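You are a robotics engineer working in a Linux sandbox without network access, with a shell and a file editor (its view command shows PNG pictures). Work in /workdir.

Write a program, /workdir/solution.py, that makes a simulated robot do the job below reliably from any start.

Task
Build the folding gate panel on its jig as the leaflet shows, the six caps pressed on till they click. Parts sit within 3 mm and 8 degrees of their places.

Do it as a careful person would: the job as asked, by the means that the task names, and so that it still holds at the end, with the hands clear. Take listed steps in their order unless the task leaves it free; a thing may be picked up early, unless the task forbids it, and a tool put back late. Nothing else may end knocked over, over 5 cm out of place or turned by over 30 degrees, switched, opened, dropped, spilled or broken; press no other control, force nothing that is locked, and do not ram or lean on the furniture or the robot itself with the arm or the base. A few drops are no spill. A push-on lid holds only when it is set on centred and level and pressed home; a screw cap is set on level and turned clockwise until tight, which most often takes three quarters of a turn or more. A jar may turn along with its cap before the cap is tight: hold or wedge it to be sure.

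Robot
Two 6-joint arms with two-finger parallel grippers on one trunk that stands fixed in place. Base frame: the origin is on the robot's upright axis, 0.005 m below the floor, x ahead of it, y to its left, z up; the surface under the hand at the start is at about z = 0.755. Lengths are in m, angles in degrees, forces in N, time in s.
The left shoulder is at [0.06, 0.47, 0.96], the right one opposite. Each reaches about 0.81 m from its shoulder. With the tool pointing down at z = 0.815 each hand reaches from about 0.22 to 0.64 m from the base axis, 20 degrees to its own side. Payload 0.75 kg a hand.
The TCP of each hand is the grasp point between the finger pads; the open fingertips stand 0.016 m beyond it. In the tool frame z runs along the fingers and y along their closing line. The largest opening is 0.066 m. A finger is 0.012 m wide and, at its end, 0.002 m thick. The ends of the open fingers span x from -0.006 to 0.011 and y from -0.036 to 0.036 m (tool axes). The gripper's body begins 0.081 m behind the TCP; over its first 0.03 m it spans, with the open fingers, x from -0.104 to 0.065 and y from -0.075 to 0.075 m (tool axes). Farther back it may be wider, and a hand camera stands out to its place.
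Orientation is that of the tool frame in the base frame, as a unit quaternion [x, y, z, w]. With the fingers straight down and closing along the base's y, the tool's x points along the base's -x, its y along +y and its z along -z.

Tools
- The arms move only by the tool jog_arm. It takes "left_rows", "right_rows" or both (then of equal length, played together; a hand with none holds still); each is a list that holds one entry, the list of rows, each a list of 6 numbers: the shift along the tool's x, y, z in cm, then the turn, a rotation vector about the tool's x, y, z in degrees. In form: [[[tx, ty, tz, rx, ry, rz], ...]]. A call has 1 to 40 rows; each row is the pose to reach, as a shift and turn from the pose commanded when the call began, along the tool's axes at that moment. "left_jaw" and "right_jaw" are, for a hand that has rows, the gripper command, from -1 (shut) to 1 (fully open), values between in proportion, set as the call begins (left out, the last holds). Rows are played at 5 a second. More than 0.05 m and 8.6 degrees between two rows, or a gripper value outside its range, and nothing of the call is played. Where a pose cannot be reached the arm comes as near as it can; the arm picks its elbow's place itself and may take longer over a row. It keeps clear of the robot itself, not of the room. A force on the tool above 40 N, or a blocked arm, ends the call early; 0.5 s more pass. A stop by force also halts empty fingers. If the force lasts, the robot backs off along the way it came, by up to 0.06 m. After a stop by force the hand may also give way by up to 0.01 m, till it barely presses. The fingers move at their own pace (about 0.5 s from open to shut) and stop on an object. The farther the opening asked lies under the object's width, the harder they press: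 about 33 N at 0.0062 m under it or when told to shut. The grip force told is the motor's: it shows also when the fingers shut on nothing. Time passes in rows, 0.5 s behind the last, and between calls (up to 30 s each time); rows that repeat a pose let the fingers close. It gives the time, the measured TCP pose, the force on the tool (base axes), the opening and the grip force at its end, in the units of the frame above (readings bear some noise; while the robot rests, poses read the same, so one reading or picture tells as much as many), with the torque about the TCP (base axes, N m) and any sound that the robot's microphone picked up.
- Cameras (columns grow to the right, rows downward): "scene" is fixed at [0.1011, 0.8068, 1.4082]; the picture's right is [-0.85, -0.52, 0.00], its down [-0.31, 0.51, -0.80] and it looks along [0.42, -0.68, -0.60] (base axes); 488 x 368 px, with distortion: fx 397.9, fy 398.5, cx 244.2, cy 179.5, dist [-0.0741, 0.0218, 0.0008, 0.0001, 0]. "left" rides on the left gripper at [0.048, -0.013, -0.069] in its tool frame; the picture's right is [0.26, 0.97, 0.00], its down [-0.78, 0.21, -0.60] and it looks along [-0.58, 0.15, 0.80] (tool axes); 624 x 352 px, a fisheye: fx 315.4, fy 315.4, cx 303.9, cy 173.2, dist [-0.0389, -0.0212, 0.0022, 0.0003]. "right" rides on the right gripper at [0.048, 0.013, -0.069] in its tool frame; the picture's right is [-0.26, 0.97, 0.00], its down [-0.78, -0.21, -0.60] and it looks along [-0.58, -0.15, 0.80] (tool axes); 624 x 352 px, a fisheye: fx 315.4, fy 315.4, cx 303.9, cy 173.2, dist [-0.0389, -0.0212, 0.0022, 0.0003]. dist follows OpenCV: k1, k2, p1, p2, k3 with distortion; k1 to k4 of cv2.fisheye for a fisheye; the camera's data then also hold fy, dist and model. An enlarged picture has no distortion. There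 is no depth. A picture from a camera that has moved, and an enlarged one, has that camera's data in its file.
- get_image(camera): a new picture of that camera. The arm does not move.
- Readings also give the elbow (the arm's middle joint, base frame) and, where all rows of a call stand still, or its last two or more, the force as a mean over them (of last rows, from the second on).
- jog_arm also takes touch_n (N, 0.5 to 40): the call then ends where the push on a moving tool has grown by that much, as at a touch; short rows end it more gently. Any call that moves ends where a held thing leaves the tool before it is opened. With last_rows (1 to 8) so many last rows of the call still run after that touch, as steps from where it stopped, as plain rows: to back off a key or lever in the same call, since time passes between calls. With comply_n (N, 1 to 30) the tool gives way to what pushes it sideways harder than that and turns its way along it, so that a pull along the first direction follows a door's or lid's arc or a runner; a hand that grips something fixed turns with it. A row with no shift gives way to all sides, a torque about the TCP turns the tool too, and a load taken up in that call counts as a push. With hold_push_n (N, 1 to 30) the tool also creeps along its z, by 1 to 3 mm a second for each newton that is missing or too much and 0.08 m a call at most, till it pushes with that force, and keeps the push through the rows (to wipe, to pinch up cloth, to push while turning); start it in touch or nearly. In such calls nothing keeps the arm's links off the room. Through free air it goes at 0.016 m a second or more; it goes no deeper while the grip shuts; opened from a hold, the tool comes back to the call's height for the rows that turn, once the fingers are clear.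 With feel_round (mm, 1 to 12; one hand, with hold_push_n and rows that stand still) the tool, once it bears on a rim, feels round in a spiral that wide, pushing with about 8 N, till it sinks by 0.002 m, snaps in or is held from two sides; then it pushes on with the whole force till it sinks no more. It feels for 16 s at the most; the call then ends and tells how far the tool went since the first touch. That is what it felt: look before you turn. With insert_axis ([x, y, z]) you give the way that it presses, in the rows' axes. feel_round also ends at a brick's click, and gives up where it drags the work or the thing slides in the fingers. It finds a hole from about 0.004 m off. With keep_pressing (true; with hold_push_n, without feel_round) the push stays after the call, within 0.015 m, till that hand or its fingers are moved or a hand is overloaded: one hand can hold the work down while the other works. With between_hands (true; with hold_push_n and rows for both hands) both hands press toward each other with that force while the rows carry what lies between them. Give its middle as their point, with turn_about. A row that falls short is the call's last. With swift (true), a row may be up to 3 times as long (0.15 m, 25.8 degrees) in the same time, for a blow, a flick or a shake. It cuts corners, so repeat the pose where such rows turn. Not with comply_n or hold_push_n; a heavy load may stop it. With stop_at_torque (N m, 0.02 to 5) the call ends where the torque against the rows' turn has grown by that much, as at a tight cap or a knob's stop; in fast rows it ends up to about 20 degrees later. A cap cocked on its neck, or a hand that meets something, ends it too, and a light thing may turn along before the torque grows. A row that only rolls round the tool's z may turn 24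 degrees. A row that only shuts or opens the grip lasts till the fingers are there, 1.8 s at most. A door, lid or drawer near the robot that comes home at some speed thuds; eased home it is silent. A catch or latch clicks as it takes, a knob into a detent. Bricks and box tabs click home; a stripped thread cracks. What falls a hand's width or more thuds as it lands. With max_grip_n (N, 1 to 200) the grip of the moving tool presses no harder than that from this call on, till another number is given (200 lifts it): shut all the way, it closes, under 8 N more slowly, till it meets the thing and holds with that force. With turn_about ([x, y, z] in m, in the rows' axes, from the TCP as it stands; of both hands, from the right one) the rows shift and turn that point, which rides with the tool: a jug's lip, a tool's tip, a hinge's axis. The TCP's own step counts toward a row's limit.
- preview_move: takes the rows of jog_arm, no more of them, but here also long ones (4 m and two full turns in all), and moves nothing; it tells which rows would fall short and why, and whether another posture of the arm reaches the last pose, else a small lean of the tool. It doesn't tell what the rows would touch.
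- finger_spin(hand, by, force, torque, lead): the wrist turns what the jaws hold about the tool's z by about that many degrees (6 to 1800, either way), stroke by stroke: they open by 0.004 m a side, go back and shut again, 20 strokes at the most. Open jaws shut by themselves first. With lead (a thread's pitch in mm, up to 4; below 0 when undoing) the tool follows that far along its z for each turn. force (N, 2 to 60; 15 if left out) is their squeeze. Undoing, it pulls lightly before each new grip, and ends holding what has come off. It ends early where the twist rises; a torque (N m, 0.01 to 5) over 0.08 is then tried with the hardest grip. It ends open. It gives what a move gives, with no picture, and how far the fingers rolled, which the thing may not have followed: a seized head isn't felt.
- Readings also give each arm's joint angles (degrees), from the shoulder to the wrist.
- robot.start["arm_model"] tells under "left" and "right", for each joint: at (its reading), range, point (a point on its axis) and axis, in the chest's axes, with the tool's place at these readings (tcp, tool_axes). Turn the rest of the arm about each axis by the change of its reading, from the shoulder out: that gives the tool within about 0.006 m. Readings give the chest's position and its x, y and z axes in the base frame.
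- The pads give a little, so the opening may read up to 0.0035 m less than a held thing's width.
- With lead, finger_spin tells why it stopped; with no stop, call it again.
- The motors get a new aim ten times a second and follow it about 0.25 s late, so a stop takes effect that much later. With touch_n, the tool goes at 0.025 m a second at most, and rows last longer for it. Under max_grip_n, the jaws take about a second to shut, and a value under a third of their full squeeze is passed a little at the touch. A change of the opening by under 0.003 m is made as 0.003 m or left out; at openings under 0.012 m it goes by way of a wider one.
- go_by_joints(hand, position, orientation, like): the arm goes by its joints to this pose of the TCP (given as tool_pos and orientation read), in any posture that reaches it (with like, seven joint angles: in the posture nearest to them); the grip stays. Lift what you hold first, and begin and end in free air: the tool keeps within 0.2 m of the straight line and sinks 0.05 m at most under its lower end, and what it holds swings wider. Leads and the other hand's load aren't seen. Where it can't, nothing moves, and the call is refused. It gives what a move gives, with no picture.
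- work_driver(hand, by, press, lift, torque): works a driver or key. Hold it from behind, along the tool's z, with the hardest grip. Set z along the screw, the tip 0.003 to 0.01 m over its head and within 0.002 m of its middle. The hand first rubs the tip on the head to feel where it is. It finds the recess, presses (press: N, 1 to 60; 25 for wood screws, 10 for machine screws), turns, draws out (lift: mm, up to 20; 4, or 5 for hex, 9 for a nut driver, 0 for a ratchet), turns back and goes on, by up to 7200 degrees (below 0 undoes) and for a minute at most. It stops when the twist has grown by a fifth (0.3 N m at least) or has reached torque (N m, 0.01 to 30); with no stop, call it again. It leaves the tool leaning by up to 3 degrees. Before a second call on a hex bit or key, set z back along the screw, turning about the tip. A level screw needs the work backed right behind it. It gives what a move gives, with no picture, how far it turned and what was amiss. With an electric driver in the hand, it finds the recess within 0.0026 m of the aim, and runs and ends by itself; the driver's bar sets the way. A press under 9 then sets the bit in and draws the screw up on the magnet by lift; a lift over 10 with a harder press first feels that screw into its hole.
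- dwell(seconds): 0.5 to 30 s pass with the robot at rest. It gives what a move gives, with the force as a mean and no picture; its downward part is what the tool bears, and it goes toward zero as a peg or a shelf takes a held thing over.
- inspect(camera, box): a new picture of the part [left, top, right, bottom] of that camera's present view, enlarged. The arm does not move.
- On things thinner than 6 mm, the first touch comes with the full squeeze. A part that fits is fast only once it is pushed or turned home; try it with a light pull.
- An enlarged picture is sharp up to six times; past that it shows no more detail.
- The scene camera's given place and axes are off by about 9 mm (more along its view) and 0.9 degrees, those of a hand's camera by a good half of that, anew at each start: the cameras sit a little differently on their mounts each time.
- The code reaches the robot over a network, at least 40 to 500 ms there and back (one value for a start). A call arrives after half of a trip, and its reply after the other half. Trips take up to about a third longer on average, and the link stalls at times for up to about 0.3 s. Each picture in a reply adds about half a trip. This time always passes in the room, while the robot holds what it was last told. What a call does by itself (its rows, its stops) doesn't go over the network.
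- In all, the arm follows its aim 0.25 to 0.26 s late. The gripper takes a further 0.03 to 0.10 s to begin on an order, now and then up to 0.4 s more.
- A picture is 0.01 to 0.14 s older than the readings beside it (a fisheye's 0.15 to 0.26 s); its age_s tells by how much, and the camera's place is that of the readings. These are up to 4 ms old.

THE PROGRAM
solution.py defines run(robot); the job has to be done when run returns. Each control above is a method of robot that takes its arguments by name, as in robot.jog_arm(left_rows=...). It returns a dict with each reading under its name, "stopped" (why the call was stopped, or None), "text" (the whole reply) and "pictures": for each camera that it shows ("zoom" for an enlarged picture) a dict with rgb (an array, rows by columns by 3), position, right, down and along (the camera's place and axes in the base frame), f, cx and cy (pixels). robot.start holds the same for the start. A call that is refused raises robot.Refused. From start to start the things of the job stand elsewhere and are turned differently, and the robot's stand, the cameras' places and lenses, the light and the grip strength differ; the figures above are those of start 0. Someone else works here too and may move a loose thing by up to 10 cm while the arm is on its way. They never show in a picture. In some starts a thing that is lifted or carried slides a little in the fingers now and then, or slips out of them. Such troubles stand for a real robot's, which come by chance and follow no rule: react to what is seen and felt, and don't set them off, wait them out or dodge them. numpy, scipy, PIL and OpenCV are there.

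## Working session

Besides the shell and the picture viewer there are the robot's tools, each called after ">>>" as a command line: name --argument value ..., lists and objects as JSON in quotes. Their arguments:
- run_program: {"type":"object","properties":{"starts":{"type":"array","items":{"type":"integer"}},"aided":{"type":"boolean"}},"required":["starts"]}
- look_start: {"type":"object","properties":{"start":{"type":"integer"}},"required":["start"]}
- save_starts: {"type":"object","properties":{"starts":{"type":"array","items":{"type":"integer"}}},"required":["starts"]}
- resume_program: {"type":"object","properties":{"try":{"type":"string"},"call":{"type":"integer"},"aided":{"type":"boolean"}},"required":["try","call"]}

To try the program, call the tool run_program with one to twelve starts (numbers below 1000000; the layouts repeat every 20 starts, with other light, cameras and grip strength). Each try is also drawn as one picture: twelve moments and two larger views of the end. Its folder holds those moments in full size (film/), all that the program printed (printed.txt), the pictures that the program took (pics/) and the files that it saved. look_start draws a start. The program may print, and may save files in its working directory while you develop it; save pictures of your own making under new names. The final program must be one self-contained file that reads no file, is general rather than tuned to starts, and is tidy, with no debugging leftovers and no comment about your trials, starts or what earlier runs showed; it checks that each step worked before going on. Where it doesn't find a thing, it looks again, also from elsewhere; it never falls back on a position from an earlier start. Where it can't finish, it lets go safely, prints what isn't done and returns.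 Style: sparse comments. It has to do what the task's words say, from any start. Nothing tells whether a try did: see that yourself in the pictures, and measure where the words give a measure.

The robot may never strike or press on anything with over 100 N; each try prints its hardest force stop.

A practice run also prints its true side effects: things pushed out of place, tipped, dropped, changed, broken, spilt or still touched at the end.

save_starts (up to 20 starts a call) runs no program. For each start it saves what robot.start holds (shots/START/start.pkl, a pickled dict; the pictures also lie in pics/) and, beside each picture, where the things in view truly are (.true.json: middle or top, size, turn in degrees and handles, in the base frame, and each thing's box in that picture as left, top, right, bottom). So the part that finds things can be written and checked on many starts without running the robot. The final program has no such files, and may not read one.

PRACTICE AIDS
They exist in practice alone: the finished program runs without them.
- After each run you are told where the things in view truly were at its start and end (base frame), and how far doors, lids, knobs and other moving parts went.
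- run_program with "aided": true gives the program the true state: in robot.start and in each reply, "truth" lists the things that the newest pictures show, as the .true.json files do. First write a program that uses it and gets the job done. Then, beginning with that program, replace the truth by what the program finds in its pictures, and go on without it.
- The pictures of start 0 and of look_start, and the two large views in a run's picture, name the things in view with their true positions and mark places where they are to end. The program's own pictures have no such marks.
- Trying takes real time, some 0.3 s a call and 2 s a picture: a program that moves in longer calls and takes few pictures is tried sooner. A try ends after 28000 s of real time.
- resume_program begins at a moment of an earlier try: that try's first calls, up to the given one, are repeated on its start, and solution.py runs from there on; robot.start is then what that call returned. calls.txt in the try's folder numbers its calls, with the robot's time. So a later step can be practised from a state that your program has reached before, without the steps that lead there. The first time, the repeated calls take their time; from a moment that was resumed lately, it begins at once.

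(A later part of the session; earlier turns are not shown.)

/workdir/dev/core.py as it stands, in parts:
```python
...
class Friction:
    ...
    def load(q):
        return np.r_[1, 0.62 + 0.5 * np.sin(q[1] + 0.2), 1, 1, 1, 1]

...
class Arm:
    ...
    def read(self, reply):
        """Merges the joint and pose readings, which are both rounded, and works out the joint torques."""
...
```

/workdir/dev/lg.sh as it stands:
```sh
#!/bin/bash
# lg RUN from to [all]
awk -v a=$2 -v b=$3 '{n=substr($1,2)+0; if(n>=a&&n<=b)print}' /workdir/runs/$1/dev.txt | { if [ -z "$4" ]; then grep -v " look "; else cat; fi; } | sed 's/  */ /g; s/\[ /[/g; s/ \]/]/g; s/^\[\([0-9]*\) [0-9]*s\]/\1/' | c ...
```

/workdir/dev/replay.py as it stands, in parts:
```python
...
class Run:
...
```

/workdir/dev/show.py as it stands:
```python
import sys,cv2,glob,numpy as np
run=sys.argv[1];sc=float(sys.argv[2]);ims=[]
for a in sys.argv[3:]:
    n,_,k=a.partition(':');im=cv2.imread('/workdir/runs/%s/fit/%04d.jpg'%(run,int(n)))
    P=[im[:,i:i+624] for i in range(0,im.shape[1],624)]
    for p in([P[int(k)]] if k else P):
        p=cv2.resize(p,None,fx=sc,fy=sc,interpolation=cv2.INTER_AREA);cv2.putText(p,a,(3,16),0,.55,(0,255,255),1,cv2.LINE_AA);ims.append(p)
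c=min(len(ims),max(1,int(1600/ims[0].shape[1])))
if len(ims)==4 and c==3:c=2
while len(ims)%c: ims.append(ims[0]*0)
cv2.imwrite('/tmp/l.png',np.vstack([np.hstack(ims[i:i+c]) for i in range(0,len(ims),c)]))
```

```bash
cd /workdir && python dev/show.py 047_start50010 0.8 415 418 && echo ok; cat src/b_vis.py
```

```text
ok


# ---------------------------------------------------------------- vision

WIDE, MEDIUM, NARROW = [0, 0, 624, 352], [60, 0, 548, 352], [128, 0, 480, 346]


def tint(rgb):
    total = rgb.sum(-1) + 24
    return np.stack([1.3 * (rgb[..., 0] - rgb[..., 1]) / total, (rgb[..., 1] - rgb[..., 2]) / total,
                     0.09 * np.log(total)], -1)


def white_of(rgb):
    """The colour of the table top: the bright, pale part of the picture."""
    pixels = rgb[::4, ::4].reshape(-1, 3).astype(float)
    pale = pixels[(np.ptp(pixels, axis=1) < 0.25 * pixels.max(1)) & (pixels.max(1) > 60)]
    if len(pale) < 100:
        return COLOURS[TABLE]
    return np.median(pale[pale.sum(1) >= np.percentile(pale.sum(1), 30)], axis=0)


class View:
    """An enlarged, and so undistorted, picture of a hand camera."""

    def __init__(self, picture, white):
        self.f, self.centre = picture['f'], np.array([picture['cx'], picture['cy']]) - 0.5
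        self.image = cv2.GaussianBlur((picture['rgb'] * (COLOURS[TABLE] / white)).astype(np.float32), (0, 0), 0.7)
        self.size = np.array(self.image.shape[1::-1])

    def pixels(self, points):
        return points[..., :2] / np.maximum(points[..., 2:], 1e-3) * self.f + self.centre

    def rays(self, pixels):
        rays = np.c_[(pixels - self.centre) / self.f, np.ones(len(pixels))]
        return rays / norm(rays, axis=1)[:, None]

    def shows(self, pixels):
        return ((pixels > 4) & (pixels < self.size - 5)).all(-1)

    def colours(self, pixels):
        pixels = np.clip(pixels, -1e4, 1e4).astype(np.float32)
        return cv2.remap(self.image, pixels[..., 0], pixels[..., 1], cv2.INTER_LINEAR,
                         borderMode=cv2.BORDER_REPLICATE)


def cast(bodies, camera, rays):
    """Depth, stuff and body index that each ray meets first."""
    depth, stuff, owner = np.full(len(rays), 1e4), np.full(len(rays), TABLE), np.full(len(rays), -1)
    for index, body in enumerate(bodies):
        seen = inv(body.pose) @ camera
        local = rays @ seen[:3, :3].T
        for solid in body.solids:
            t = solid.hit(seen[:3, 3], local)
            first = t < depth
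            depth[first], stuff[first], owner[first] = t[first], solid.stuff, index
    return depth, stuff, owner


def outline_points(bodies, camera, view):
    """Points along all outlines. Columns: place, direction, body index, stuff, end of the body (0 on long sides)."""
    rows = [np.zeros((0, 9))]
    for index, body in enumerate(bodies):
        seen = inv(camera) @ body.pose
        eye = inv(seen)[:3, 3]
        for solid in body.solids:
            if not solid.traced:
                continue
            a, b = solid.outline(eye)
            if solid.stuff in (STEEL, BRASS) and not body.toppled:
                # Upright metal faces mirror what lies around them, so only their upper edges show.
                upper = np.minimum(a[:, 2], b[:, 2]) > solid.middle[2]
                a, b = a[upper], b[upper]
            length = norm(b - a, axis=1)
            end = np.sign(a[:, 1] + b[:, 1]) * (length < 20)
            a, b = apply(seen, a), apply(seen, b)
            steps = length * view.f / np.maximum((a[:, 2] + b[:, 2]) / 2, 60)
            steps /= np.where(length > 20, np.clip(steps.sum() / 120, 3, 9), 2.5)
            steps = np.minimum(steps, length / np.where(length > 20, 2, 0.4)) + 1e-9
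            run = np.r_[0, np.cumsum(steps)]
            at = np.arange(0.5, run[-1])
            k = np.searchsorted(run, at) - 1
            along = b[k] - a[k]
            rows.append(np.c_[a[k] + along * ((at - run[k]) / steps[k])[:, None], along,
                              np.tile([index, solid.stuff], (len(k), 1)), end[k]])
    rows = np.concatenate(rows)
    return rows[(rows[:, 2] > 15) & view.shows(view.pixels(rows[:, :3]))]


class Edges:
    """The visible outline points of the map in one view, with the picture's edges across each."""

    def __init__(self, bodies, camera, view, reach, traced):
        rows = outline_points(bodies[:traced], camera, view)
        pixels, distance = view.pixels(rows[:, :3]), norm(rows[:, :3], axis=1)
        along = view.pixels(rows[:, :3] + 1e-3 * rows[:, 3:6]) - pixels
        normal = along[:, ::-1] * [1, -1] / (norm(along, axis=1)[:, None] + 1e-12)
        both = view.rays(np.r_[pixels - 0.7 * normal, pixels + 0.7 * normal])
        depth, stuff, owner = [x.reshape(2, -1) for x in cast(bodies, camera, both)]
        own = (owner == rows[:, 6]) & (stuff == rows[:, 7]) & (abs(depth - distance) < 20)
        normal[own[1]] *= -1
        behind = np.where(own[1], stuff[0], stuff[1])
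        keep = ((own[0] ^ own[1]) & (behind != rows[:, 7]) & (behind != UNSEEN)
                & (np.where(own[1], depth[0], depth[1]) > distance - 2))
        self.view, self.pixels, self.normal = view, pixels[keep], normal[keep]
        self.points, self.owner, self.end = rows[keep, :3], rows[keep, 6].astype(int), rows[keep, 8]
        if keep.any():
            self.reach = max(3.0, reach * view.f / np.median(self.points[:, 2]))
            self.search(rows[keep, 7].astype(int), behind[keep])

    def search(self, stuff, behind):
        step = max(1.0, self.reach / 20)
        count = np.ceil(self.reach / step) + 3
        offsets = np.arange(-count, count + 1) * step
        line = self.pixels[:, None] + self.normal[:, None] * offsets[:, None]
        beside = (self.normal[:, ::-1] * [1.5, -1.5])[:, None]
        colours = sum(self.view.colours(line + k * beside) for k in (-1, 0, 1)) / 3
        sharp = norm(colours[:, 2:] - colours[:, :-2], axis=-1)
        a, b, c = sharp[:, 1:-3], sharp[:, 2:-2], sharp[:, 3:-1]
        peak = (b >= a) & (b > c)
        self.offsets = offsets[3:-3] + step * np.where(peak, 0.5 * (a - c) / np.minimum(a - 2 * b + c, -1e-6), 0)
        tints = tint(colours)

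        def score(inside):
            contrast = tint(COLOURS[behind]) - tint(inside)
            g = (tints * (contrast / np.maximum((contrast ** 2).sum(1), 0.04 ** 2)[:, None])[:, None]).sum(-1)
            broad, fine = (g[:, 6:] + g[:, 5:-1] - g[:, 1:-5] - g[:, :-6]) / 2, g[:, 4:-2] - g[:, 2:-4]
            return np.where(peak & (broad > 0.25), np.sqrt(np.clip(broad, 0, 1.2) * np.clip(fine, 0, 1)), 0)
        self.scores = np.maximum(score(COLOURS[stuff]), 0.7 * score(GLARING[stuff]))

    def linearise(self, bodies, camera, camera_doubt):
        """Sets how far each point moves across its edge for each doubt of the camera and the bodies."""
        P = self.points
        g = np.c_[self.normal, -(self.normal * P[:, :2]).sum(1) / P[:, 2]] * self.view.f / P[:, 2:]
        still = ~np.array([body.rides for body in bodies])[self.owner]
        columns = [-(np.c_[g, np.cross(P, g)] * still[:, None]) @ camera_doubt]
        for index, body in enumerate(bodies):
            mine, back = self.owner == index, inv(body.pose) @ camera
            local = g[mine] @ back[:3, :3].T
            columns.append(np.zeros((len(P), body.doubt.shape[1])))
            columns[-1][mine] = np.c_[local, np.cross(apply(back, P[mine]), local)] @ body.doubt
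        # Blur and bevels make a whole outline look a little wider or narrower, which must not pass for depth.
        swelling = (self.owner[:, None] == np.arange(len(bodies))) * (0.1 + 0.06 * self.view.f / P[:, 2:])
        self.slopes = np.hstack(columns + [swelling])

    def choose(self, change, spread):
        miss = self.offsets - (self.slopes @ change)[:, None]
        weights = self.scores * np.exp(-miss ** 2 / (2 * spread ** 2))
        best = np.arange(len(miss)), weights.argmax(1)
        allowed = np.maximum(1.5, 0.4 * self.view.f / self.points[:, 2])
        self.found = (weights[best] > 0.1) & (abs(miss[best]) < allowed)
        return self.offsets[best], weights[best] / spread ** 2


def judge(body, end, found, *normal):
    """Sets the share of a body's outline that was found: in all, and at its worse end or in its worst direction."""
    body.edges, body.match = len(found), found.sum() / max(len(found), 1)
    if body.kind == 'jig':
        normal = np.array(normal)
        shares = np.linalg.solve(normal @ normal.T + 10 * np.eye(2), (normal * found) @ normal.T + 6 * np.eye(2))
        body.detail = np.linalg.eigvals(shares).real.min()
    else:
        body.detail = min((found[end == e].sum() + 1.2) / (np.sum(end == e) + 2) for e in (-1, 1))


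def fit(bodies, camera, camera_doubt, views, reach, traced=None):
    """Moves the camera and the bodies, within their doubts, till the outlines lie on the pictures' edges."""
    first_camera, first_poses = camera, [body.pose for body in bodies]
    ends = np.cumsum([camera_doubt.shape[1]] + [body.doubt.shape[1] for body in bodies])
    state, change = np.zeros((2, ends[-1] + len(bodies)))
    for radius in np.geomspace(reach, 1.2, max(2, int(np.ceil(np.log(reach / 1.2) / np.log(2.3))) + 1)):
        sets = [e for e in (Edges(bodies, camera, view, radius, traced) for view in views) if len(e.points)]
        for edges in sets:
            edges.linearise(bodies, camera, camera_doubt)
        change[:ends[-1]] = 0
        for share in (0.6, 0.42, 0.3, 0.21, 0.15, 0.12):
            information, pull = np.eye(len(state)), -state
            for edges in sets:
                offset, weight = edges.choose(change, max(edges.reach * share, 1.0))
                information = information + edges.slopes.T @ (edges.slopes * weight[:, None])
                pull = pull + edges.slopes.T @ (weight * offset)
            change = np.linalg.solve(information, pull)
        state[:ends[-1]] += change[:ends[-1]]
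        camera = first_camera @ twist(camera_doubt @ state[:ends[0]])
        for body, pose, part in zip(bodies, first_poses, np.split(state, ends)[1:]):
            body.pose = (camera @ inv(first_camera) if body.rides else np.eye(4)) @ pose @ twist(body.doubt @ part)
    rows = np.concatenate([np.zeros((0, 5))] + [np.c_[e.owner, e.end, e.found, e.normal] for e in sets])
    for index, body in enumerate(bodies[:traced]):
        judge(body, *rows[rows[:, 0] == index, 1:].T)
    DEV.fitted(sets)  # DEV
    return camera


def likeness(rgb, stuffs):
    """How likely each pixel is to show one of these stuffs."""
    known = tint(np.r_[COLOURS[:UNSEEN], GLARING[:UNSEEN]]).astype(np.float32)
    miss = (((tint(rgb)[..., None, :] - known) / np.float32([0.03, 0.03, 0.04])) ** 2).sum(-1)
    odds = (1 + miss / 4) ** -4
    return odds[..., np.isin(np.arange(len(known)) % UNSEEN, stuffs)].sum(-1) / odds.sum(-1)


def spot(kind, view, camera, cover, z, centre, span, count, elsewhere=()):
    """The likeliest poses for a thing at height z, by its colour and shape in the picture as seen from above."""
    solid = SHAPES[kind][0]
    alikes = {PLY: [GREEN, BRASS, WALNUT], ZINC: [TABLE if z > TABLE_Z else STEEL]}
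    stuffs = [solid.stuff] + alikes.get(solid.stuff, [])
    width, length, top = np.ptp(solid.points, axis=0)
    cell = 5.0 if width > 50 else 1.5 if length > 50 else 1.0
    line = np.arange(-span, span, cell)
    grid = np.stack(np.broadcast_arrays(centre[0] + line, centre[1] + line[:, None], z + top), -1)
    pixels = view.pixels(apply(inv(camera), grid))
    coarse = np.stack(np.meshgrid(*[np.arange(2, n, 4) for n in view.size]), -1)
    hidden = (cast(cover, camera, view.rays(coarse.reshape(-1, 2)))[2] >= 0).reshape(coarse.shape[:2])
    column, row = np.moveaxis(np.clip(pixels // 4, 0, view.size // 4 - 1).astype(int), -1, 0)
    alike = likeness(view.colours(pixels), stuffs)
    if solid.stuff == PLY:
        alike = cv2.morphologyEx(alike, cv2.MORPH_CLOSE, np.ones((7, 7)))
    evidence = (2 * alike - 1) * (view.shows(pixels) & ~hidden[row, column])
    for body in elsewhere:
        evidence[(abs(apply(inv(body.pose), grid)[..., :2]) < body.solids[0].points.max(0)[:2]).all(-1)] = -1
    half = int(solid.radius / cell) + 5
    found = []
    for yaw in np.arange(0, 180, 5 if width > 50 else 3 if length > 50 else 180) * DEG:
        corners = (apply(spin('z', yaw), solid.points)[:, :2] / cell + half).round().astype(np.int32)
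        inside = cv2.fillConvexPoly(np.zeros((2 * half + 1,) * 2, np.float32), cv2.convexHull(corners), 1)
        around = cv2.dilate(inside, cv2.getStructuringElement(cv2.MORPH_ELLIPSE, (9, 9))) - inside
        score = cv2.filter2D(evidence.astype(np.float32), -1, (inside / inside.sum() - around / around.sum()) / 2,
                             borderType=cv2.BORDER_CONSTANT)
        peaks = (score == cv2.dilate(score, np.ones((11, 11)))) & (score > 0.15)
        found += [(s, level(x, y, z, yaw)) for s, (x, y, _) in zip(score[peaks], grid[peaks])]
    poses = []
    for _, pose in sorted(found, key=lambda f: -f[0]):
        steps = [inv(other) @ pose for other in poses]
        if not any((abs(s[:2, 3]) < [0.7 * width, 0.7 * length]).all() and abs(wrap(yaw_of(s), np.pi)) < 30 * DEG
                   for s in steps):
            poses.append(pose)
            if len(poses) == count:
                break
    return poses
```

View /tmp/l.png

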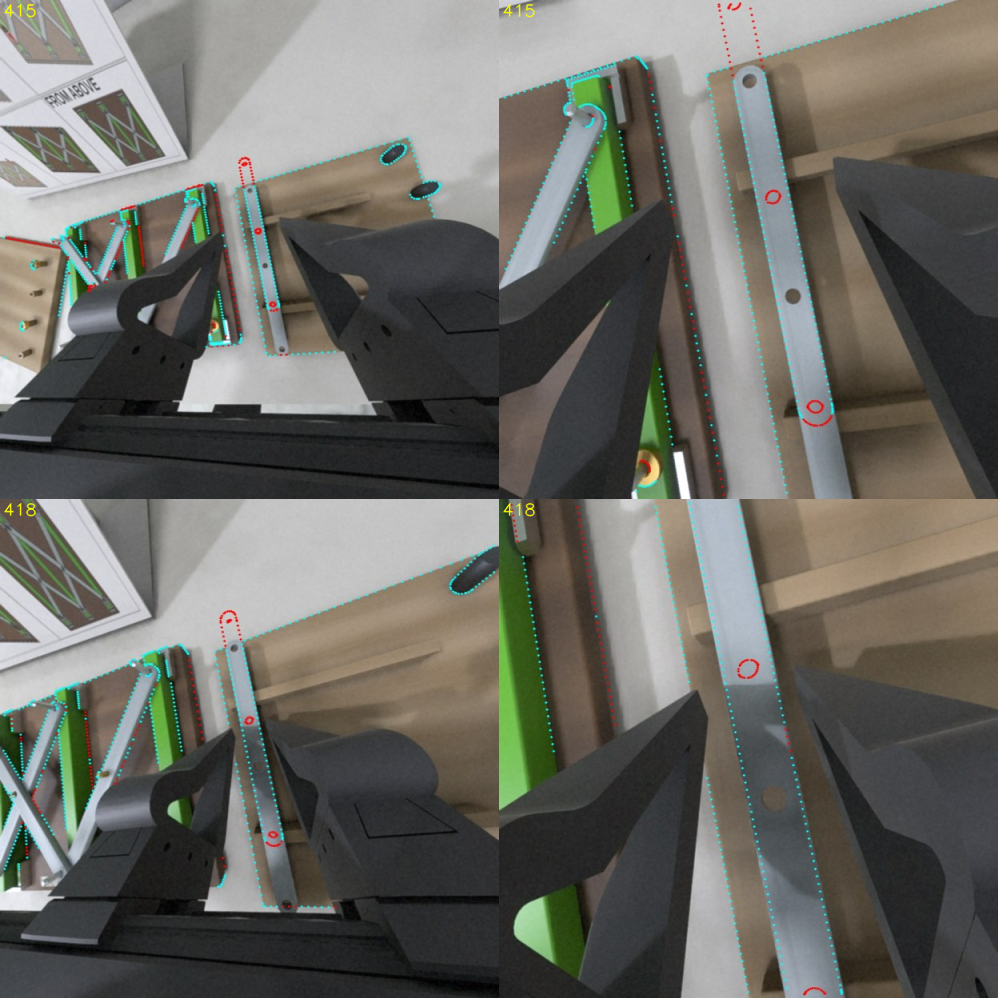

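```bash
cd /workdir && bash dev/lg.sh 047_start50010 0 27 all | cut -c1-220; cat dev/replay.py; cat dev/devhook.py
```

```text
8 fingers 0.9 [-1.21 2.8 -2.08] [163. 167. 157.]
8 jig [(np.float64(0.91), 392), (np.float64(0.07), 528), (np.float64(0.1), 395), (np.float64(0.36), 408)]
8 look r reach 3 match 357/392 jig 0.91 0.81 cam [-0.01 0.03 0.01 0. 0. -0.]
11 look r reach 16 match 322/371 jig 0.84 0.76 cam [7.14 13.34 -3.35 1.32 0.41 0.22]
11 retry 0.90 0.60 0.49 0.3 1 [13.25 0.35 0.]
14 look r reach 8 match 1306/1528 jig 0.82 0.75 cam [-0.11 -0.15 -0.77 -0.04 -0.03 0.02]
17 look r reach 8 match 1210/1395 jig 0.73 0.58 cam [-0.29 0.4 1.18 -0.04 -0.06 0.06]
23 fingers 1.0 [-0.1 -7.62 5.39] [176. 166. 147.]
23 jig [(np.float64(0.92), 495), (np.float64(0.45), 467), (np.float64(0.08), 449), (np.float64(0.07), 496)]
23 look l reach 3 match 1185/1490 jig 0.94 0.87 cam [-0.14 0.11 0.28 0.02 0.01 -0.01]
26 look l reach 15 match 368/421 jig 0.75 0.59 cam [0.95 1.29 1.16 0.27 0.28 -0.18]
26 retry 0.98 0.80 0.96 0.8 1 [-0. 0.02 0.]
26 PLAN post left tilt 27 off 3 cost 9.69 rest [-31.25 66.67 14.5 1.57]
import sys; sys.path.insert(0,'/workdir/dev')
from core import *
from plot import sheet,plots
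class Run:
    def __init__(s,run):
        s.L,s.E=DEV.load(run); s.looks={c:k for c,n,k in s.E if n=='look'}
    def views(s,c):
        k=s.looks[c]; cs=[]
        while s.L[c][0]=='inspect': cs.insert(0,c); c-=1
        return [View(DEV.picture(s.L[i]),k['white']) for i in cs[-2:]]
    def scene(s,c):
        k=s.looks[c]; B=[]
        for kind,pose,rides,e,m,d in k['bodies']:
            b=Body(kind,pose); b.rides=rides; b.edges=e; b.match=m; b.doubt=d; B.append(b)
        h=Body('hand',k['tool'],hand_solids(k['opening'])); h.rides=True
        return B+[h],k['tool']@k['mount']
def crop(e,px,half=30,size=300,dots=True):
    sc=size/(2*half); M=np.array([[sc,0,size/2-sc*px[0]],[0,sc,size/2-sc*px[1]]])
    im=cv2.warpAffine(e.view.image*1.25,M,(size,size),flags=cv2.INTER_CUBIC); im=(255*(np.clip(im,0,255)/255.)**.75).astype(np.uint8)
    if dots:
        for u,f in zip(e.pixels,e.found):
            p=M@np.r_[u,1]
            if (abs(p)<2000).all(): cv2.circle(im,tuple((p*16).astype(int)),22,(0,255,255) if f else (255,0,0),-1,cv2.LINE_AA,4)
    return im
def edges_at(B,cam,v):
    e=Edges(B,cam,v,1.2,None); e.linearise(B,cam,np.zeros((6,0))); e.choose(np.zeros(e.slopes.shape[1]),1.0); return e
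def mock(R,c,before=None):
    k=R.looks[c]; job=Job.__new__(Job); B,cam=R.scene(before or c); job.bodies=[b.loosen(0) for b in B[:-1]]; job.jig=B[0]; job.misfits=0; job.steps=leaflet(); job.daring=0; job.leads=[]
    a=Arm.__new__(Arm); a.hand=k['hand']; a.mount=k['mount']; a.opening=k['opening']; a.T=k['tool']; a.pose=lambda:a.T; V=R.views(c); a.views=lambda *b:V; a.q=k['q']; a.width=k['opening']; a.white=k['white']
    a.camera_doubt=lambda:np.diag(Calibration.NOISE)*.7
    def found_at(cam,t): a.T=cam@inv(a.mount)
    a.found_at=found_at; a.held=next((b for b in job.bodies if b.rides),None); a.hold=inv(a.T)@a.held.pose if a.held else np.eye(4); job.arms=[a]
    return job,a,V
def lines(run,pat):
    return [(int(l.split()[0][1:]),l) for l in open('/workdir/runs/%s/dev.txt'%run) if pat in l]
import numpy as np, cv2, pickle, time, traceback, os
np.set_printoptions(precision=2,suppress=True,linewidth=220)
last=[];LOG=[];EV=[];SAVE=False;N=[0];G={};T=[0.0]
def fitted(sets):
    global last; last=sets
def draw(e,scale=1):
    im=np.clip(e.view.image*1.25,0,255); im=cv2.resize(im,None,fx=scale,fy=scale,interpolation=cv2.INTER_CUBIC); im=(255*(np.clip(im,0,255)/255.)**.75).astype(np.uint8)
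    for u,f in zip(e.pixels,e.found):
        p=((u+.5)*scale-.5); cv2.circle(im,tuple((p*16).astype(int)),13,(0,255,255) if f else (255,0,0),-1,cv2.LINE_AA,4)
    return im
def say(*a):
    print('[%d %.0fs]'%(len(LOG)-1,T[0]),*[np.round(x,2) if isinstance(x,(float,np.floating)) else x for x in a],flush=True,file=open('dev.txt','a') if SAVE else None)
def event(name,**k): EV.append((len(LOG)-1,name,k))
def looked(arm,world,*a):
    event('look',hand=arm.hand,q=arm.q.copy(),tool=arm.pose(),mount=arm.mount.copy(),white=arm.white,opening=arm.opening,bodies=[(b.kind,b.pose.copy(),b.rides,b.edges,b.match,b.doubt.copy()) for b in world.bodies])
    if SAVE and last:
        os.makedirs('fit',exist_ok=True); cv2.imwrite('fit/%04d.jpg'%(len(LOG)-1),np.hstack([draw(e) for e in last])[...,::-1],[cv2.IMWRITE_JPEG_QUALITY,88])
    if a: say(*a)
class Proxy:
    def __init__(s,r): s._r=r;s.Refused=r.Refused;s.start=r.start;LOG.append(('start',{},slim(r.start)))
    def __getattr__(s,n):
        def f(**k):
            try: r=getattr(s._r,n)(**k)
            except s.Refused as e:
                say('REFUSED',n,str(e)[:300]); LOG.append((n,k,None)); raise
            LOG.append((n,k,slim(r))); T[0]=r.get('time_s',T[0])
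            if r.get('stopped'): say('STOPPED',r['stopped'][:150])
            for key in r:
                if 'sound' in key or 'heard' in key: say('SOUND',key,r[key])
            return r
        return f
def slim(r):
    r=dict(r); r['pictures']={c:{k:v for k,v in p.items() if k!='rgb'} for c,p in (r.get('pictures') or {}).items()}; return r
def wrap(run,g):
    def go(robot):
        global SAVE,G; SAVE=True; G=g; t=time.time()
        try: run(Proxy(robot))
        except Exception: print(traceback.format_exc()[-700:])
        pickle.dump((LOG,EV),open('log.pkl','wb')); print('real %.0f s cpu %.0f s'%(time.time()-t,time.process_time()))
    return go
def load(run):
    import glob
    d=glob.glob('/workdir/runs/%s*'%run)[0] if not os.path.isdir('/workdir/runs/'+run) else '/workdir/runs/'+run
    L,E=pickle.load(open(d+'/log.pkl','rb')); files=sorted(glob.glob(d+'/pics/*_zoom.png'),key=lambda f:int(os.path.basename(f).split('_')[0])); it=iter(files[-sum(n=='inspect' and bool(r) for n,k,r in L):])
    for n,k,r in L:
        if n=='inspect' and r: r['pictures']['zoom']['file']=next(it,None)
    return L,E
def picture(entry):
    p=dict(entry[2]['pictures']['zoom']); p['rgb']=cv2.imread(p['file'])[...,::-1].copy(); return p
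def checkpoint(job):
    if not SAVE: return
    os.makedirs('cp',exist_ok=True)
    class P(pickle.Pickler):
        def persistent_id(s,o):
            if isinstance(o,Proxy): return 'robot'
            if isinstance(o,type) and G.get(o.__name__) is o and o.__name__ not in('Rotation',): return o.__name__
    P(open('cp/%d.pkl'%(len(LOG)-1+BASE[0]),'wb')).dump(job)
BASE=[0]
def restore(fn,g,robot=None):
    class U(pickle.Unpickler):
        def persistent_load(s,p): return robot if p=='robot' else g[p]
    job=U(open(fn,'rb')).load(); BASE[0]=int(os.path.basename(fn)[:-4])
    for b in job.bodies: b.solids=g['SHAPES'][b.kind]
    return job
```

```bash
cd /workdir && cat dev/moves.py; cat > /tmp/det.py <<'E'
import sys,glob,re,pickle; sys.path.insert(0,'/workdir/dev')
import numpy as np
for d in sorted(glob.glob('/workdir/runs/04[0-9]_*')+glob.glob('/workdir/runs/03[2-9]_*')):
    try: lines=open(d+'/dev.txt').read().splitlines()
    except: continue
    kind=None
    out=[]
    for l in lines:
        m=re.match(r'\[(\d+) \d+s\] PLAN (post|spacer|riveted slat|plain slat|cap)',l)
        if m: kind=m.group(2)
        m=re.match(r'\[(\d+) \d+s\]\s+(part|load) ([\d.]+) ([\d.]+)/(\d+)',l)
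        if m and kind in('post','riveted slat','plain slat'):
            if float(m.group(4))<0.25 and float(m.group(3))>0.5: out.append('%s %s %s %s/%s/%s'%(m.group(1),kind[:5],m.group(2),m.group(3),m.group(4),m.group(5)))
    if out: print(d[14:],'; '.join(out))
E
python /tmp/det.py | cut -c1-400
python - <<'E'
import sys; sys.path.insert(0,'/workdir/dev')
from replay import *
R=Run('047_start50010')
for c,n,k in R.E:
    if c<=17 and n=='try' and 'slat' in k['kind'] and 'tray' not in k['kind']: print(c,k['kind'],k['pose'][:3,3],k['all'])
for c in (11,14,17,23):
    print(c,[(b[0],b[1][:3,3].round(),b[3],round(b[4],2)) for b in R.looks[c]['bodies'] if 'slat' in b[0]])
E
```

```text
"""when did things move that were not near the fingers: python dev/moves.py RUN [name]"""
import sys; sys.path.insert(0,'/workdir/dev')
from replay import *
R=Run(sys.argv[1]); name=sys.argv[2]; seen=[]
for c in range(int(sys.argv[3]),min(int(sys.argv[4]),len(R.L))):
    for t in R.L[c][2].get('truth') or []:
        if t['name'].endswith(name):
            p=np.multiply(t['centre'],1000)
            if all(norm(p-s[0])>2.5 for s in seen): seen.append([p,c,c,t['tilt'],t['yaw']])
            else: min(seen,key=lambda s:norm(p-s[0]))[2]=c
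for s in seen: print(*s)
032_start110 460 plain part 0.60/0.16/369; 463 plain part 0.76/0.13/316
033_start103 39 post load 0.87/0.08/285
035_start20001 149 post load 0.93/0.22/179
041_start20007 536 plain part 0.57/0.18/312
041_start5001 129 post part 0.82/0.21/314; 142 post part 0.84/0.15/309
042_start20007 6 plain part 0.73/0.24/310
043_start20007 6 plain part 0.73/0.23/313
044_start30010 409 plain part 0.56/0.12/355; 412 plain part 0.77/0.20/357
046_start40001 121 post load 0.87/0.19/161
046_start40006 369 plain part 0.55/0.03/327; 372 plain part 0.69/0.05/387
046_start40007 441 plain load 0.91/0.24/154
047_start50004 111 post load 0.84/0.21/235
047_start50010 415 plain part 0.53/0.02/340; 418 plain part 0.65/0.03/332; 429 plain load 0.55/0.03/287; 433 plain load 0.55/0.06/276; 436 plain load 0.52/0.03/289; 445 plain load 0.60/0.09/256
047_start50012 424 plain load 0.83/0.06/227; 431 plain load 0.86/0.06/232
11 plain slat [ 524.06 -278.23  775.5 ] [(np.float64(0.98), np.float64(0.79), 282), (np.float64(0.63), np.float64(0.09), 274), (np.float64(0.63), np.float64(0.15), 287)]
11 plain slat [ 524.96 -319.35  775.5 ] [(np.float64(0.94), np.float64(0.67), 293), (np.float64(0.59), np.float64(0.11), 296), (np.float64(0.6), np.float64(0.1), 295)]
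11 riveted slat [ 523.33 -237.23  775.5 ] [(np.float64(0.92), np.float64(0.96), 264), (np.float64(0.64), np.float64(0.11), 258), (np.float64(0.62), np.float64(0.15), 264)]
11 riveted slat [ 580.99 -189.27  765.5 ] [(np.float64(0.5), np.float64(0.04), 189), (np.float64(0.41), np.float64(0.04), 223), (np.float64(0.52), np.float64(0.04), 171), (np.float64(0.54), np.float64(0.04), 197), (np.float64(0.47), np.float64(0.04), 230), (np.float64(0.58), np.float64(0.04), 177)]
14 plain slat [ 501.14 -166.67  765.5 ] [(np.float64(0.25), np.float64(0.08), 216), (np.float64(0.23), np.float64(0.08), 227), (np.float64(0.31), np.float64(0.08), 211), (np.float64(0.13), np.float64(0.04), 201), (np.float64(0.12), np.float64(0.04), 203), (np.float64(0.19), np.float64(0.02), 220)]
14 plain slat [ 551.2  -414.94  755.  ] [(np.float64(0.16), np.float64(0.02), 158), (np.float64(0.02), np.float64(0.05), 119), (np.float64(0.38), np.float64(0.24), 122)]
14 plain slat [ 151.33 -239.97  755.  ] [(np.float64(0.05), np.float64(0.14), 94), (np.float64(0.07), np.float64(0.18), 91), (np.float64(0.04), np.float64(0.12), 97)]
14 plain slat [ 334.8  -324.96  755.  ] [(np.float64(0.17), np.float64(0.05), 244), (np.float64(0.19), np.float64(0.06), 226), (np.float64(0.09), np.float64(0.08), 232)]
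14 plain slat [  80.5  -457.15  755.  ] [(np.float64(0.12), np.float64(0.44), 41), (np.float64(0.17), np.float64(0.31), 42), (np.float64(0.16), np.float64(0.17), 49)]
17 plain slat [ 512.31 -165.86  765.5 ] [(np.float64(0.31), np.float64(0.09), 311), (np.float64(0.32), np.float64(0.07), 298), (np.float64(0.31), np.float64(0.1), 312), (np.float64(0.03), np.float64(0.04), 210), (np.float64(0.01), np.float64(0.03), 201), (np.float64(0.05), np.float64(0.04), 217)]
17 plain slat [ 533.49 -144.11  755.  ] [(np.float64(0.1), np.float64(0.16), 186), (np.float64(0.11), np.float64(0.14), 176), (np.float64(0.1), np.float64(0.16), 203)]
17 plain slat [ 504.96 -399.92  779.5 ] [(np.float64(0.37), np.float64(0.09), 89), (np.float64(0.32), np.float64(0.13), 104), (np.float64(0.4), np.float64(0.17), 83)]
17 plain slat [243.31 -66.92 755.  ] [(np.float64(0.06), np.float64(0.02), 184), (np.float64(0.07), np.float64(0.02), 192), (np.float64(0.12), np.float64(0.13), 177)]
17 plain slat [ 642.39 -257.11  779.5 ] [(np.float64(0.35), np.float64(0.24), 77), (np.float64(0.34), np.float64(0.24), 77), (np.float64(0.27), np.float64(0.18), 105)]
17 plain slat [663.51 -36.54 776.  ] [(np.float64(0.36), np.float64(0.05), 118), (np.float64(0.35), np.float64(0.06), 114), (np.float64(0.44), np.float64(0.12), 103)]
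11 [('slat tray', array([ 524., -288.,  755.]), 183, np.float64(0.9))]
14 [('slat tray', array([ 524., -288.,  755.]), 180, np.float64(0.97)), ('plain slat', array([ 524., -278.,  776.]), 250, np.float64(0.9)), ('riveted slat', array([ 525., -319.,  776.]), 250, np.float64(0.98)), ('riveted slat', array([ 523., -237.,  776.]), 183, np.float64(0.73)), ('riveted slat', array([ 581., -189.,  766.]), 181, np.float64(0.47))]
17 [('slat tray', array([ 524., -288.,  755.]), 154, np.float64(0.99)), ('plain slat', array([ 524., -278.,  776.]), 191, np.float64(0.97)), ('riveted slat', array([ 525., -319.,  776.]), 157, np.float64(0.97)), ('riveted slat', array([ 523., -237.,  776.]), 288, np.float64(0.99)), ('riveted slat', array([ 581., -189.,  766.]), 247, np.float64(0.56))]
23 [('slat tray', array([ 524., -288.,  755.]), 117, np.float64(0.98)), ('plain slat', array([ 524., -278.,  776.]), 195, np.float64(0.9)), ('riveted slat', array([ 525., -319.,  776.]), 106, np.float64(0.91)), ('riveted slat', array([ 523., -237.,  776.]), 193, np.float64(0.95)), ('riveted slat', array([ 581., -189.,  766.]), 234, np.float64(0.03))]
```

```bash
cd /workdir && python dev/show.py 047_start50010 0.6 11:0 14:0 17:0 && echo ok; grep -n "class Body" -A62 src/a_geo.py
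```

```text
ok
250:class Body:
251-    """A thing in the map. The columns of `doubt` are the motions, in its own axes, that a picture may correct."""
252-
253-    def __init__(self, kind, pose, solids=None):
254-        self.kind, self.pose, self.solids = kind, pose, solids or SHAPES[kind]
255-        self.doubt = np.zeros((6, 0))
256-        self.rides = False
257-        self.slot = None
258-        self.failures = self.moves = 0
259-        self.edges, self.match, self.detail = 0, 0.0, 0.0
260-
261-    @property
262-    def place(self):
263-        return self.pose[:3, 3]
264-
265-    @property
266-    def middle(self):
267-        return apply(self.pose, self.solids[0].middle)
268-
269-    @property
270-    def upright(self):
271-        """The pose that it would have if it stood level, with the same middle."""
272-        return level(*self.middle - self.solids[0].middle, np.arctan2(-self.pose[0, 1], self.pose[1, 1]))
273-
274-    @property
275-    def toppled(self):
276-        return self.pose[2, 2] < 0.7
277-
278-    @property
279-    def quality(self):
280-        return (self.match + self.detail) / 2
281-
282-    @property
283-    def astray(self):
284-        return self.edges > 150 and self.match < 0.3
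285-
286-    def beyond(self, place):
287-        """How far a place lies outside the outline."""
288-        return (abs(apply(inv(self.pose), place)[:2]) - self.solids[0].points.max(0)[:2]).max()
289-
290-    def bears(self, other):
291-        return self.beyond(other.place) < 0
292-
293-    def loosen(self, across, upward=0.0):
294-        """Allows for a thing to lie elsewhere on its support."""
295-        turn = 0.01 if self.solids[0].radius > 20 else 0.08 * self.toppled
296-        doubt = np.zeros((6, 5))
297-        doubt[:3, :3] = self.pose[:3, :3].T * [across, across, upward]
298-        doubt[3, 3], doubt[3:, 4] = turn * upward, turn * across * self.pose[2, :3]
299-        self.doubt = doubt[:, doubt.any(0)]
300-        return self
301-
302-    def slacken(self, tool, slip, swivel=0.0):
303-        """Allows for a held part to have slid, or swung about the fingertips."""
304-        seen = inv(self.pose) @ tool
305-        turns = np.c_[seen[:3, :3] * ([0.004, 0.02, 0.004] if is_bar(self.kind) else [0.002, 0.01, 0.002]),
306-                      [0, 0, swivel]]
307-        swings = np.cross(apply(seen, TIPS[0]), turns.T).T
308-        slides = seen[:3, :3] * [0.9, 0.6, 0.6] * [[1], [1], [1 if is_bar(self.kind) or self.toppled else 0.4]]
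309-        self.doubt = slip * np.block([[slides, swings], [np.zeros((3, 3)), turns]])
310-        return self
```

View /tmp/l.png

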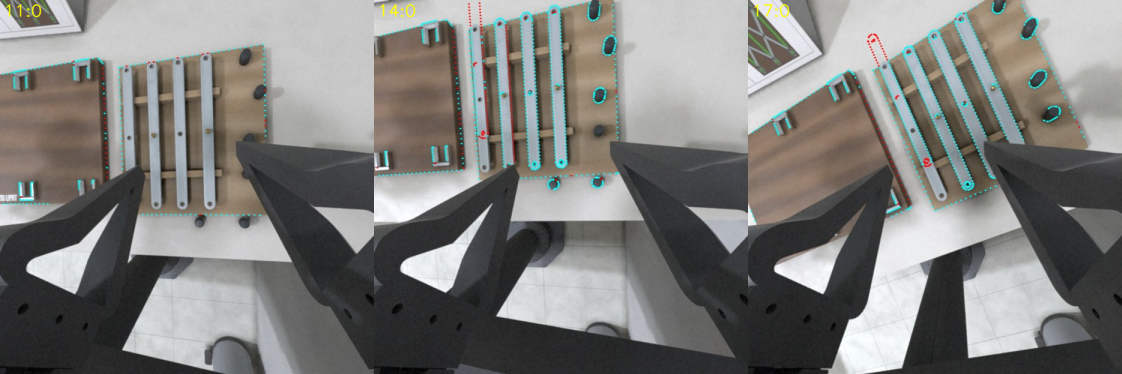

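```bash
cd /workdir && cat > /tmp/det2.py <<'E'
import sys,glob,re,pickle; sys.path.insert(0,'/workdir/dev')
import numpy as np
n=0
for d in sorted(glob.glob('/workdir/runs/04[0-9]_*')+glob.glob('/workdir/runs/03[2-9]_*')):
    try: L,E=pickle.load(open(d+'/log.pkl','rb'))
    except Exception as e: continue
    retry={int(l.split()[0][1:]) for l in open(d+'/dev.txt') if ' part ' in l or ' load ' in l or 'PUT' in l}
    out=[]
    for c,nm,k in E:
        if nm=='try' and k['kind'] in('post','plain slat','riveted slat') and c not in retry:
            m,de,e=max(k['all'],key=lambda t:(t[0]+t[1])/2-3/(t[2]+10))
            if m>0.55 and e>25:
                n+=1
                if (m+de)/2<0.58: out.append('%d %s %.2f/%.2f/%d z%.0f'%(c,k['kind'][:4],m,de,e,k['pose'][2,3]-755))
    if out: print(d[14:],'; '.join(out))
print(n)
E
python /tmp/det2.py | cut -c1-300
```

```text
032_start110 11 rive 0.75/0.05/188 z10
035_start20002 11 rive 0.64/0.20/159 z20
035_start20007 15 rive 0.69/0.33/248 z10
040_start20007 15 rive 0.67/0.29/248 z10
040_start323 257 post 0.63/0.19/188 z10
040_start357 24 post 0.71/0.28/251 z10
040_start5006 157 post 0.77/0.35/195 z10; 294 post 0.77/0.32/199 z10
041_start16 11 rive 0.71/0.38/165 z20
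041_start20007 15 rive 0.69/0.29/248 z10; 530 plai 0.56/0.21/239 z10; 566 plai 0.66/0.10/201 z10; 593 plai 0.56/0.15/348 z10; 682 plai 0.66/0.24/108 z20; 701 plai 0.67/0.24/105 z20; 717 plai 0.62/0.09/196 z20; 750 plai 0.70/0.40/40 z0; 767 plai 0.56/0.14/242 z20; 787 plai 0.65/0.30/108 z20; 803 plai
041_start323 325 post 0.70/0.43/199 z10
041_start5001 117 post 0.80/0.35/299 z10
042_start20007 36 plai 0.62/0.09/205 z10; 55 plai 0.67/0.20/229 z0; 61 plai 0.65/0.06/259 z0; 67 plai 0.66/0.20/265 z0; 257 plai 0.57/0.10/99 z0; 331 plai 0.74/0.41/74 z28; 721 plai 0.71/0.28/75 z28; 815 plai 0.56/0.53/130 z32
044_start30010 11 rive 0.76/0.05/177 z10
044_start30013 11 rive 0.90/0.24/148 z10
044_start30018 11 rive 0.91/0.24/160 z10
046_start30015 29 post 0.71/0.35/267 z10
046_start40006 11 rive 0.70/0.04/197 z10
046_start40019 11 rive 0.83/0.30/175 z10
047_start30013 11 rive 0.90/0.24/149 z10
047_start40019 11 rive 0.85/0.30/176 z10
047_start50010 11 rive 0.58/0.04/177 z10
724
```

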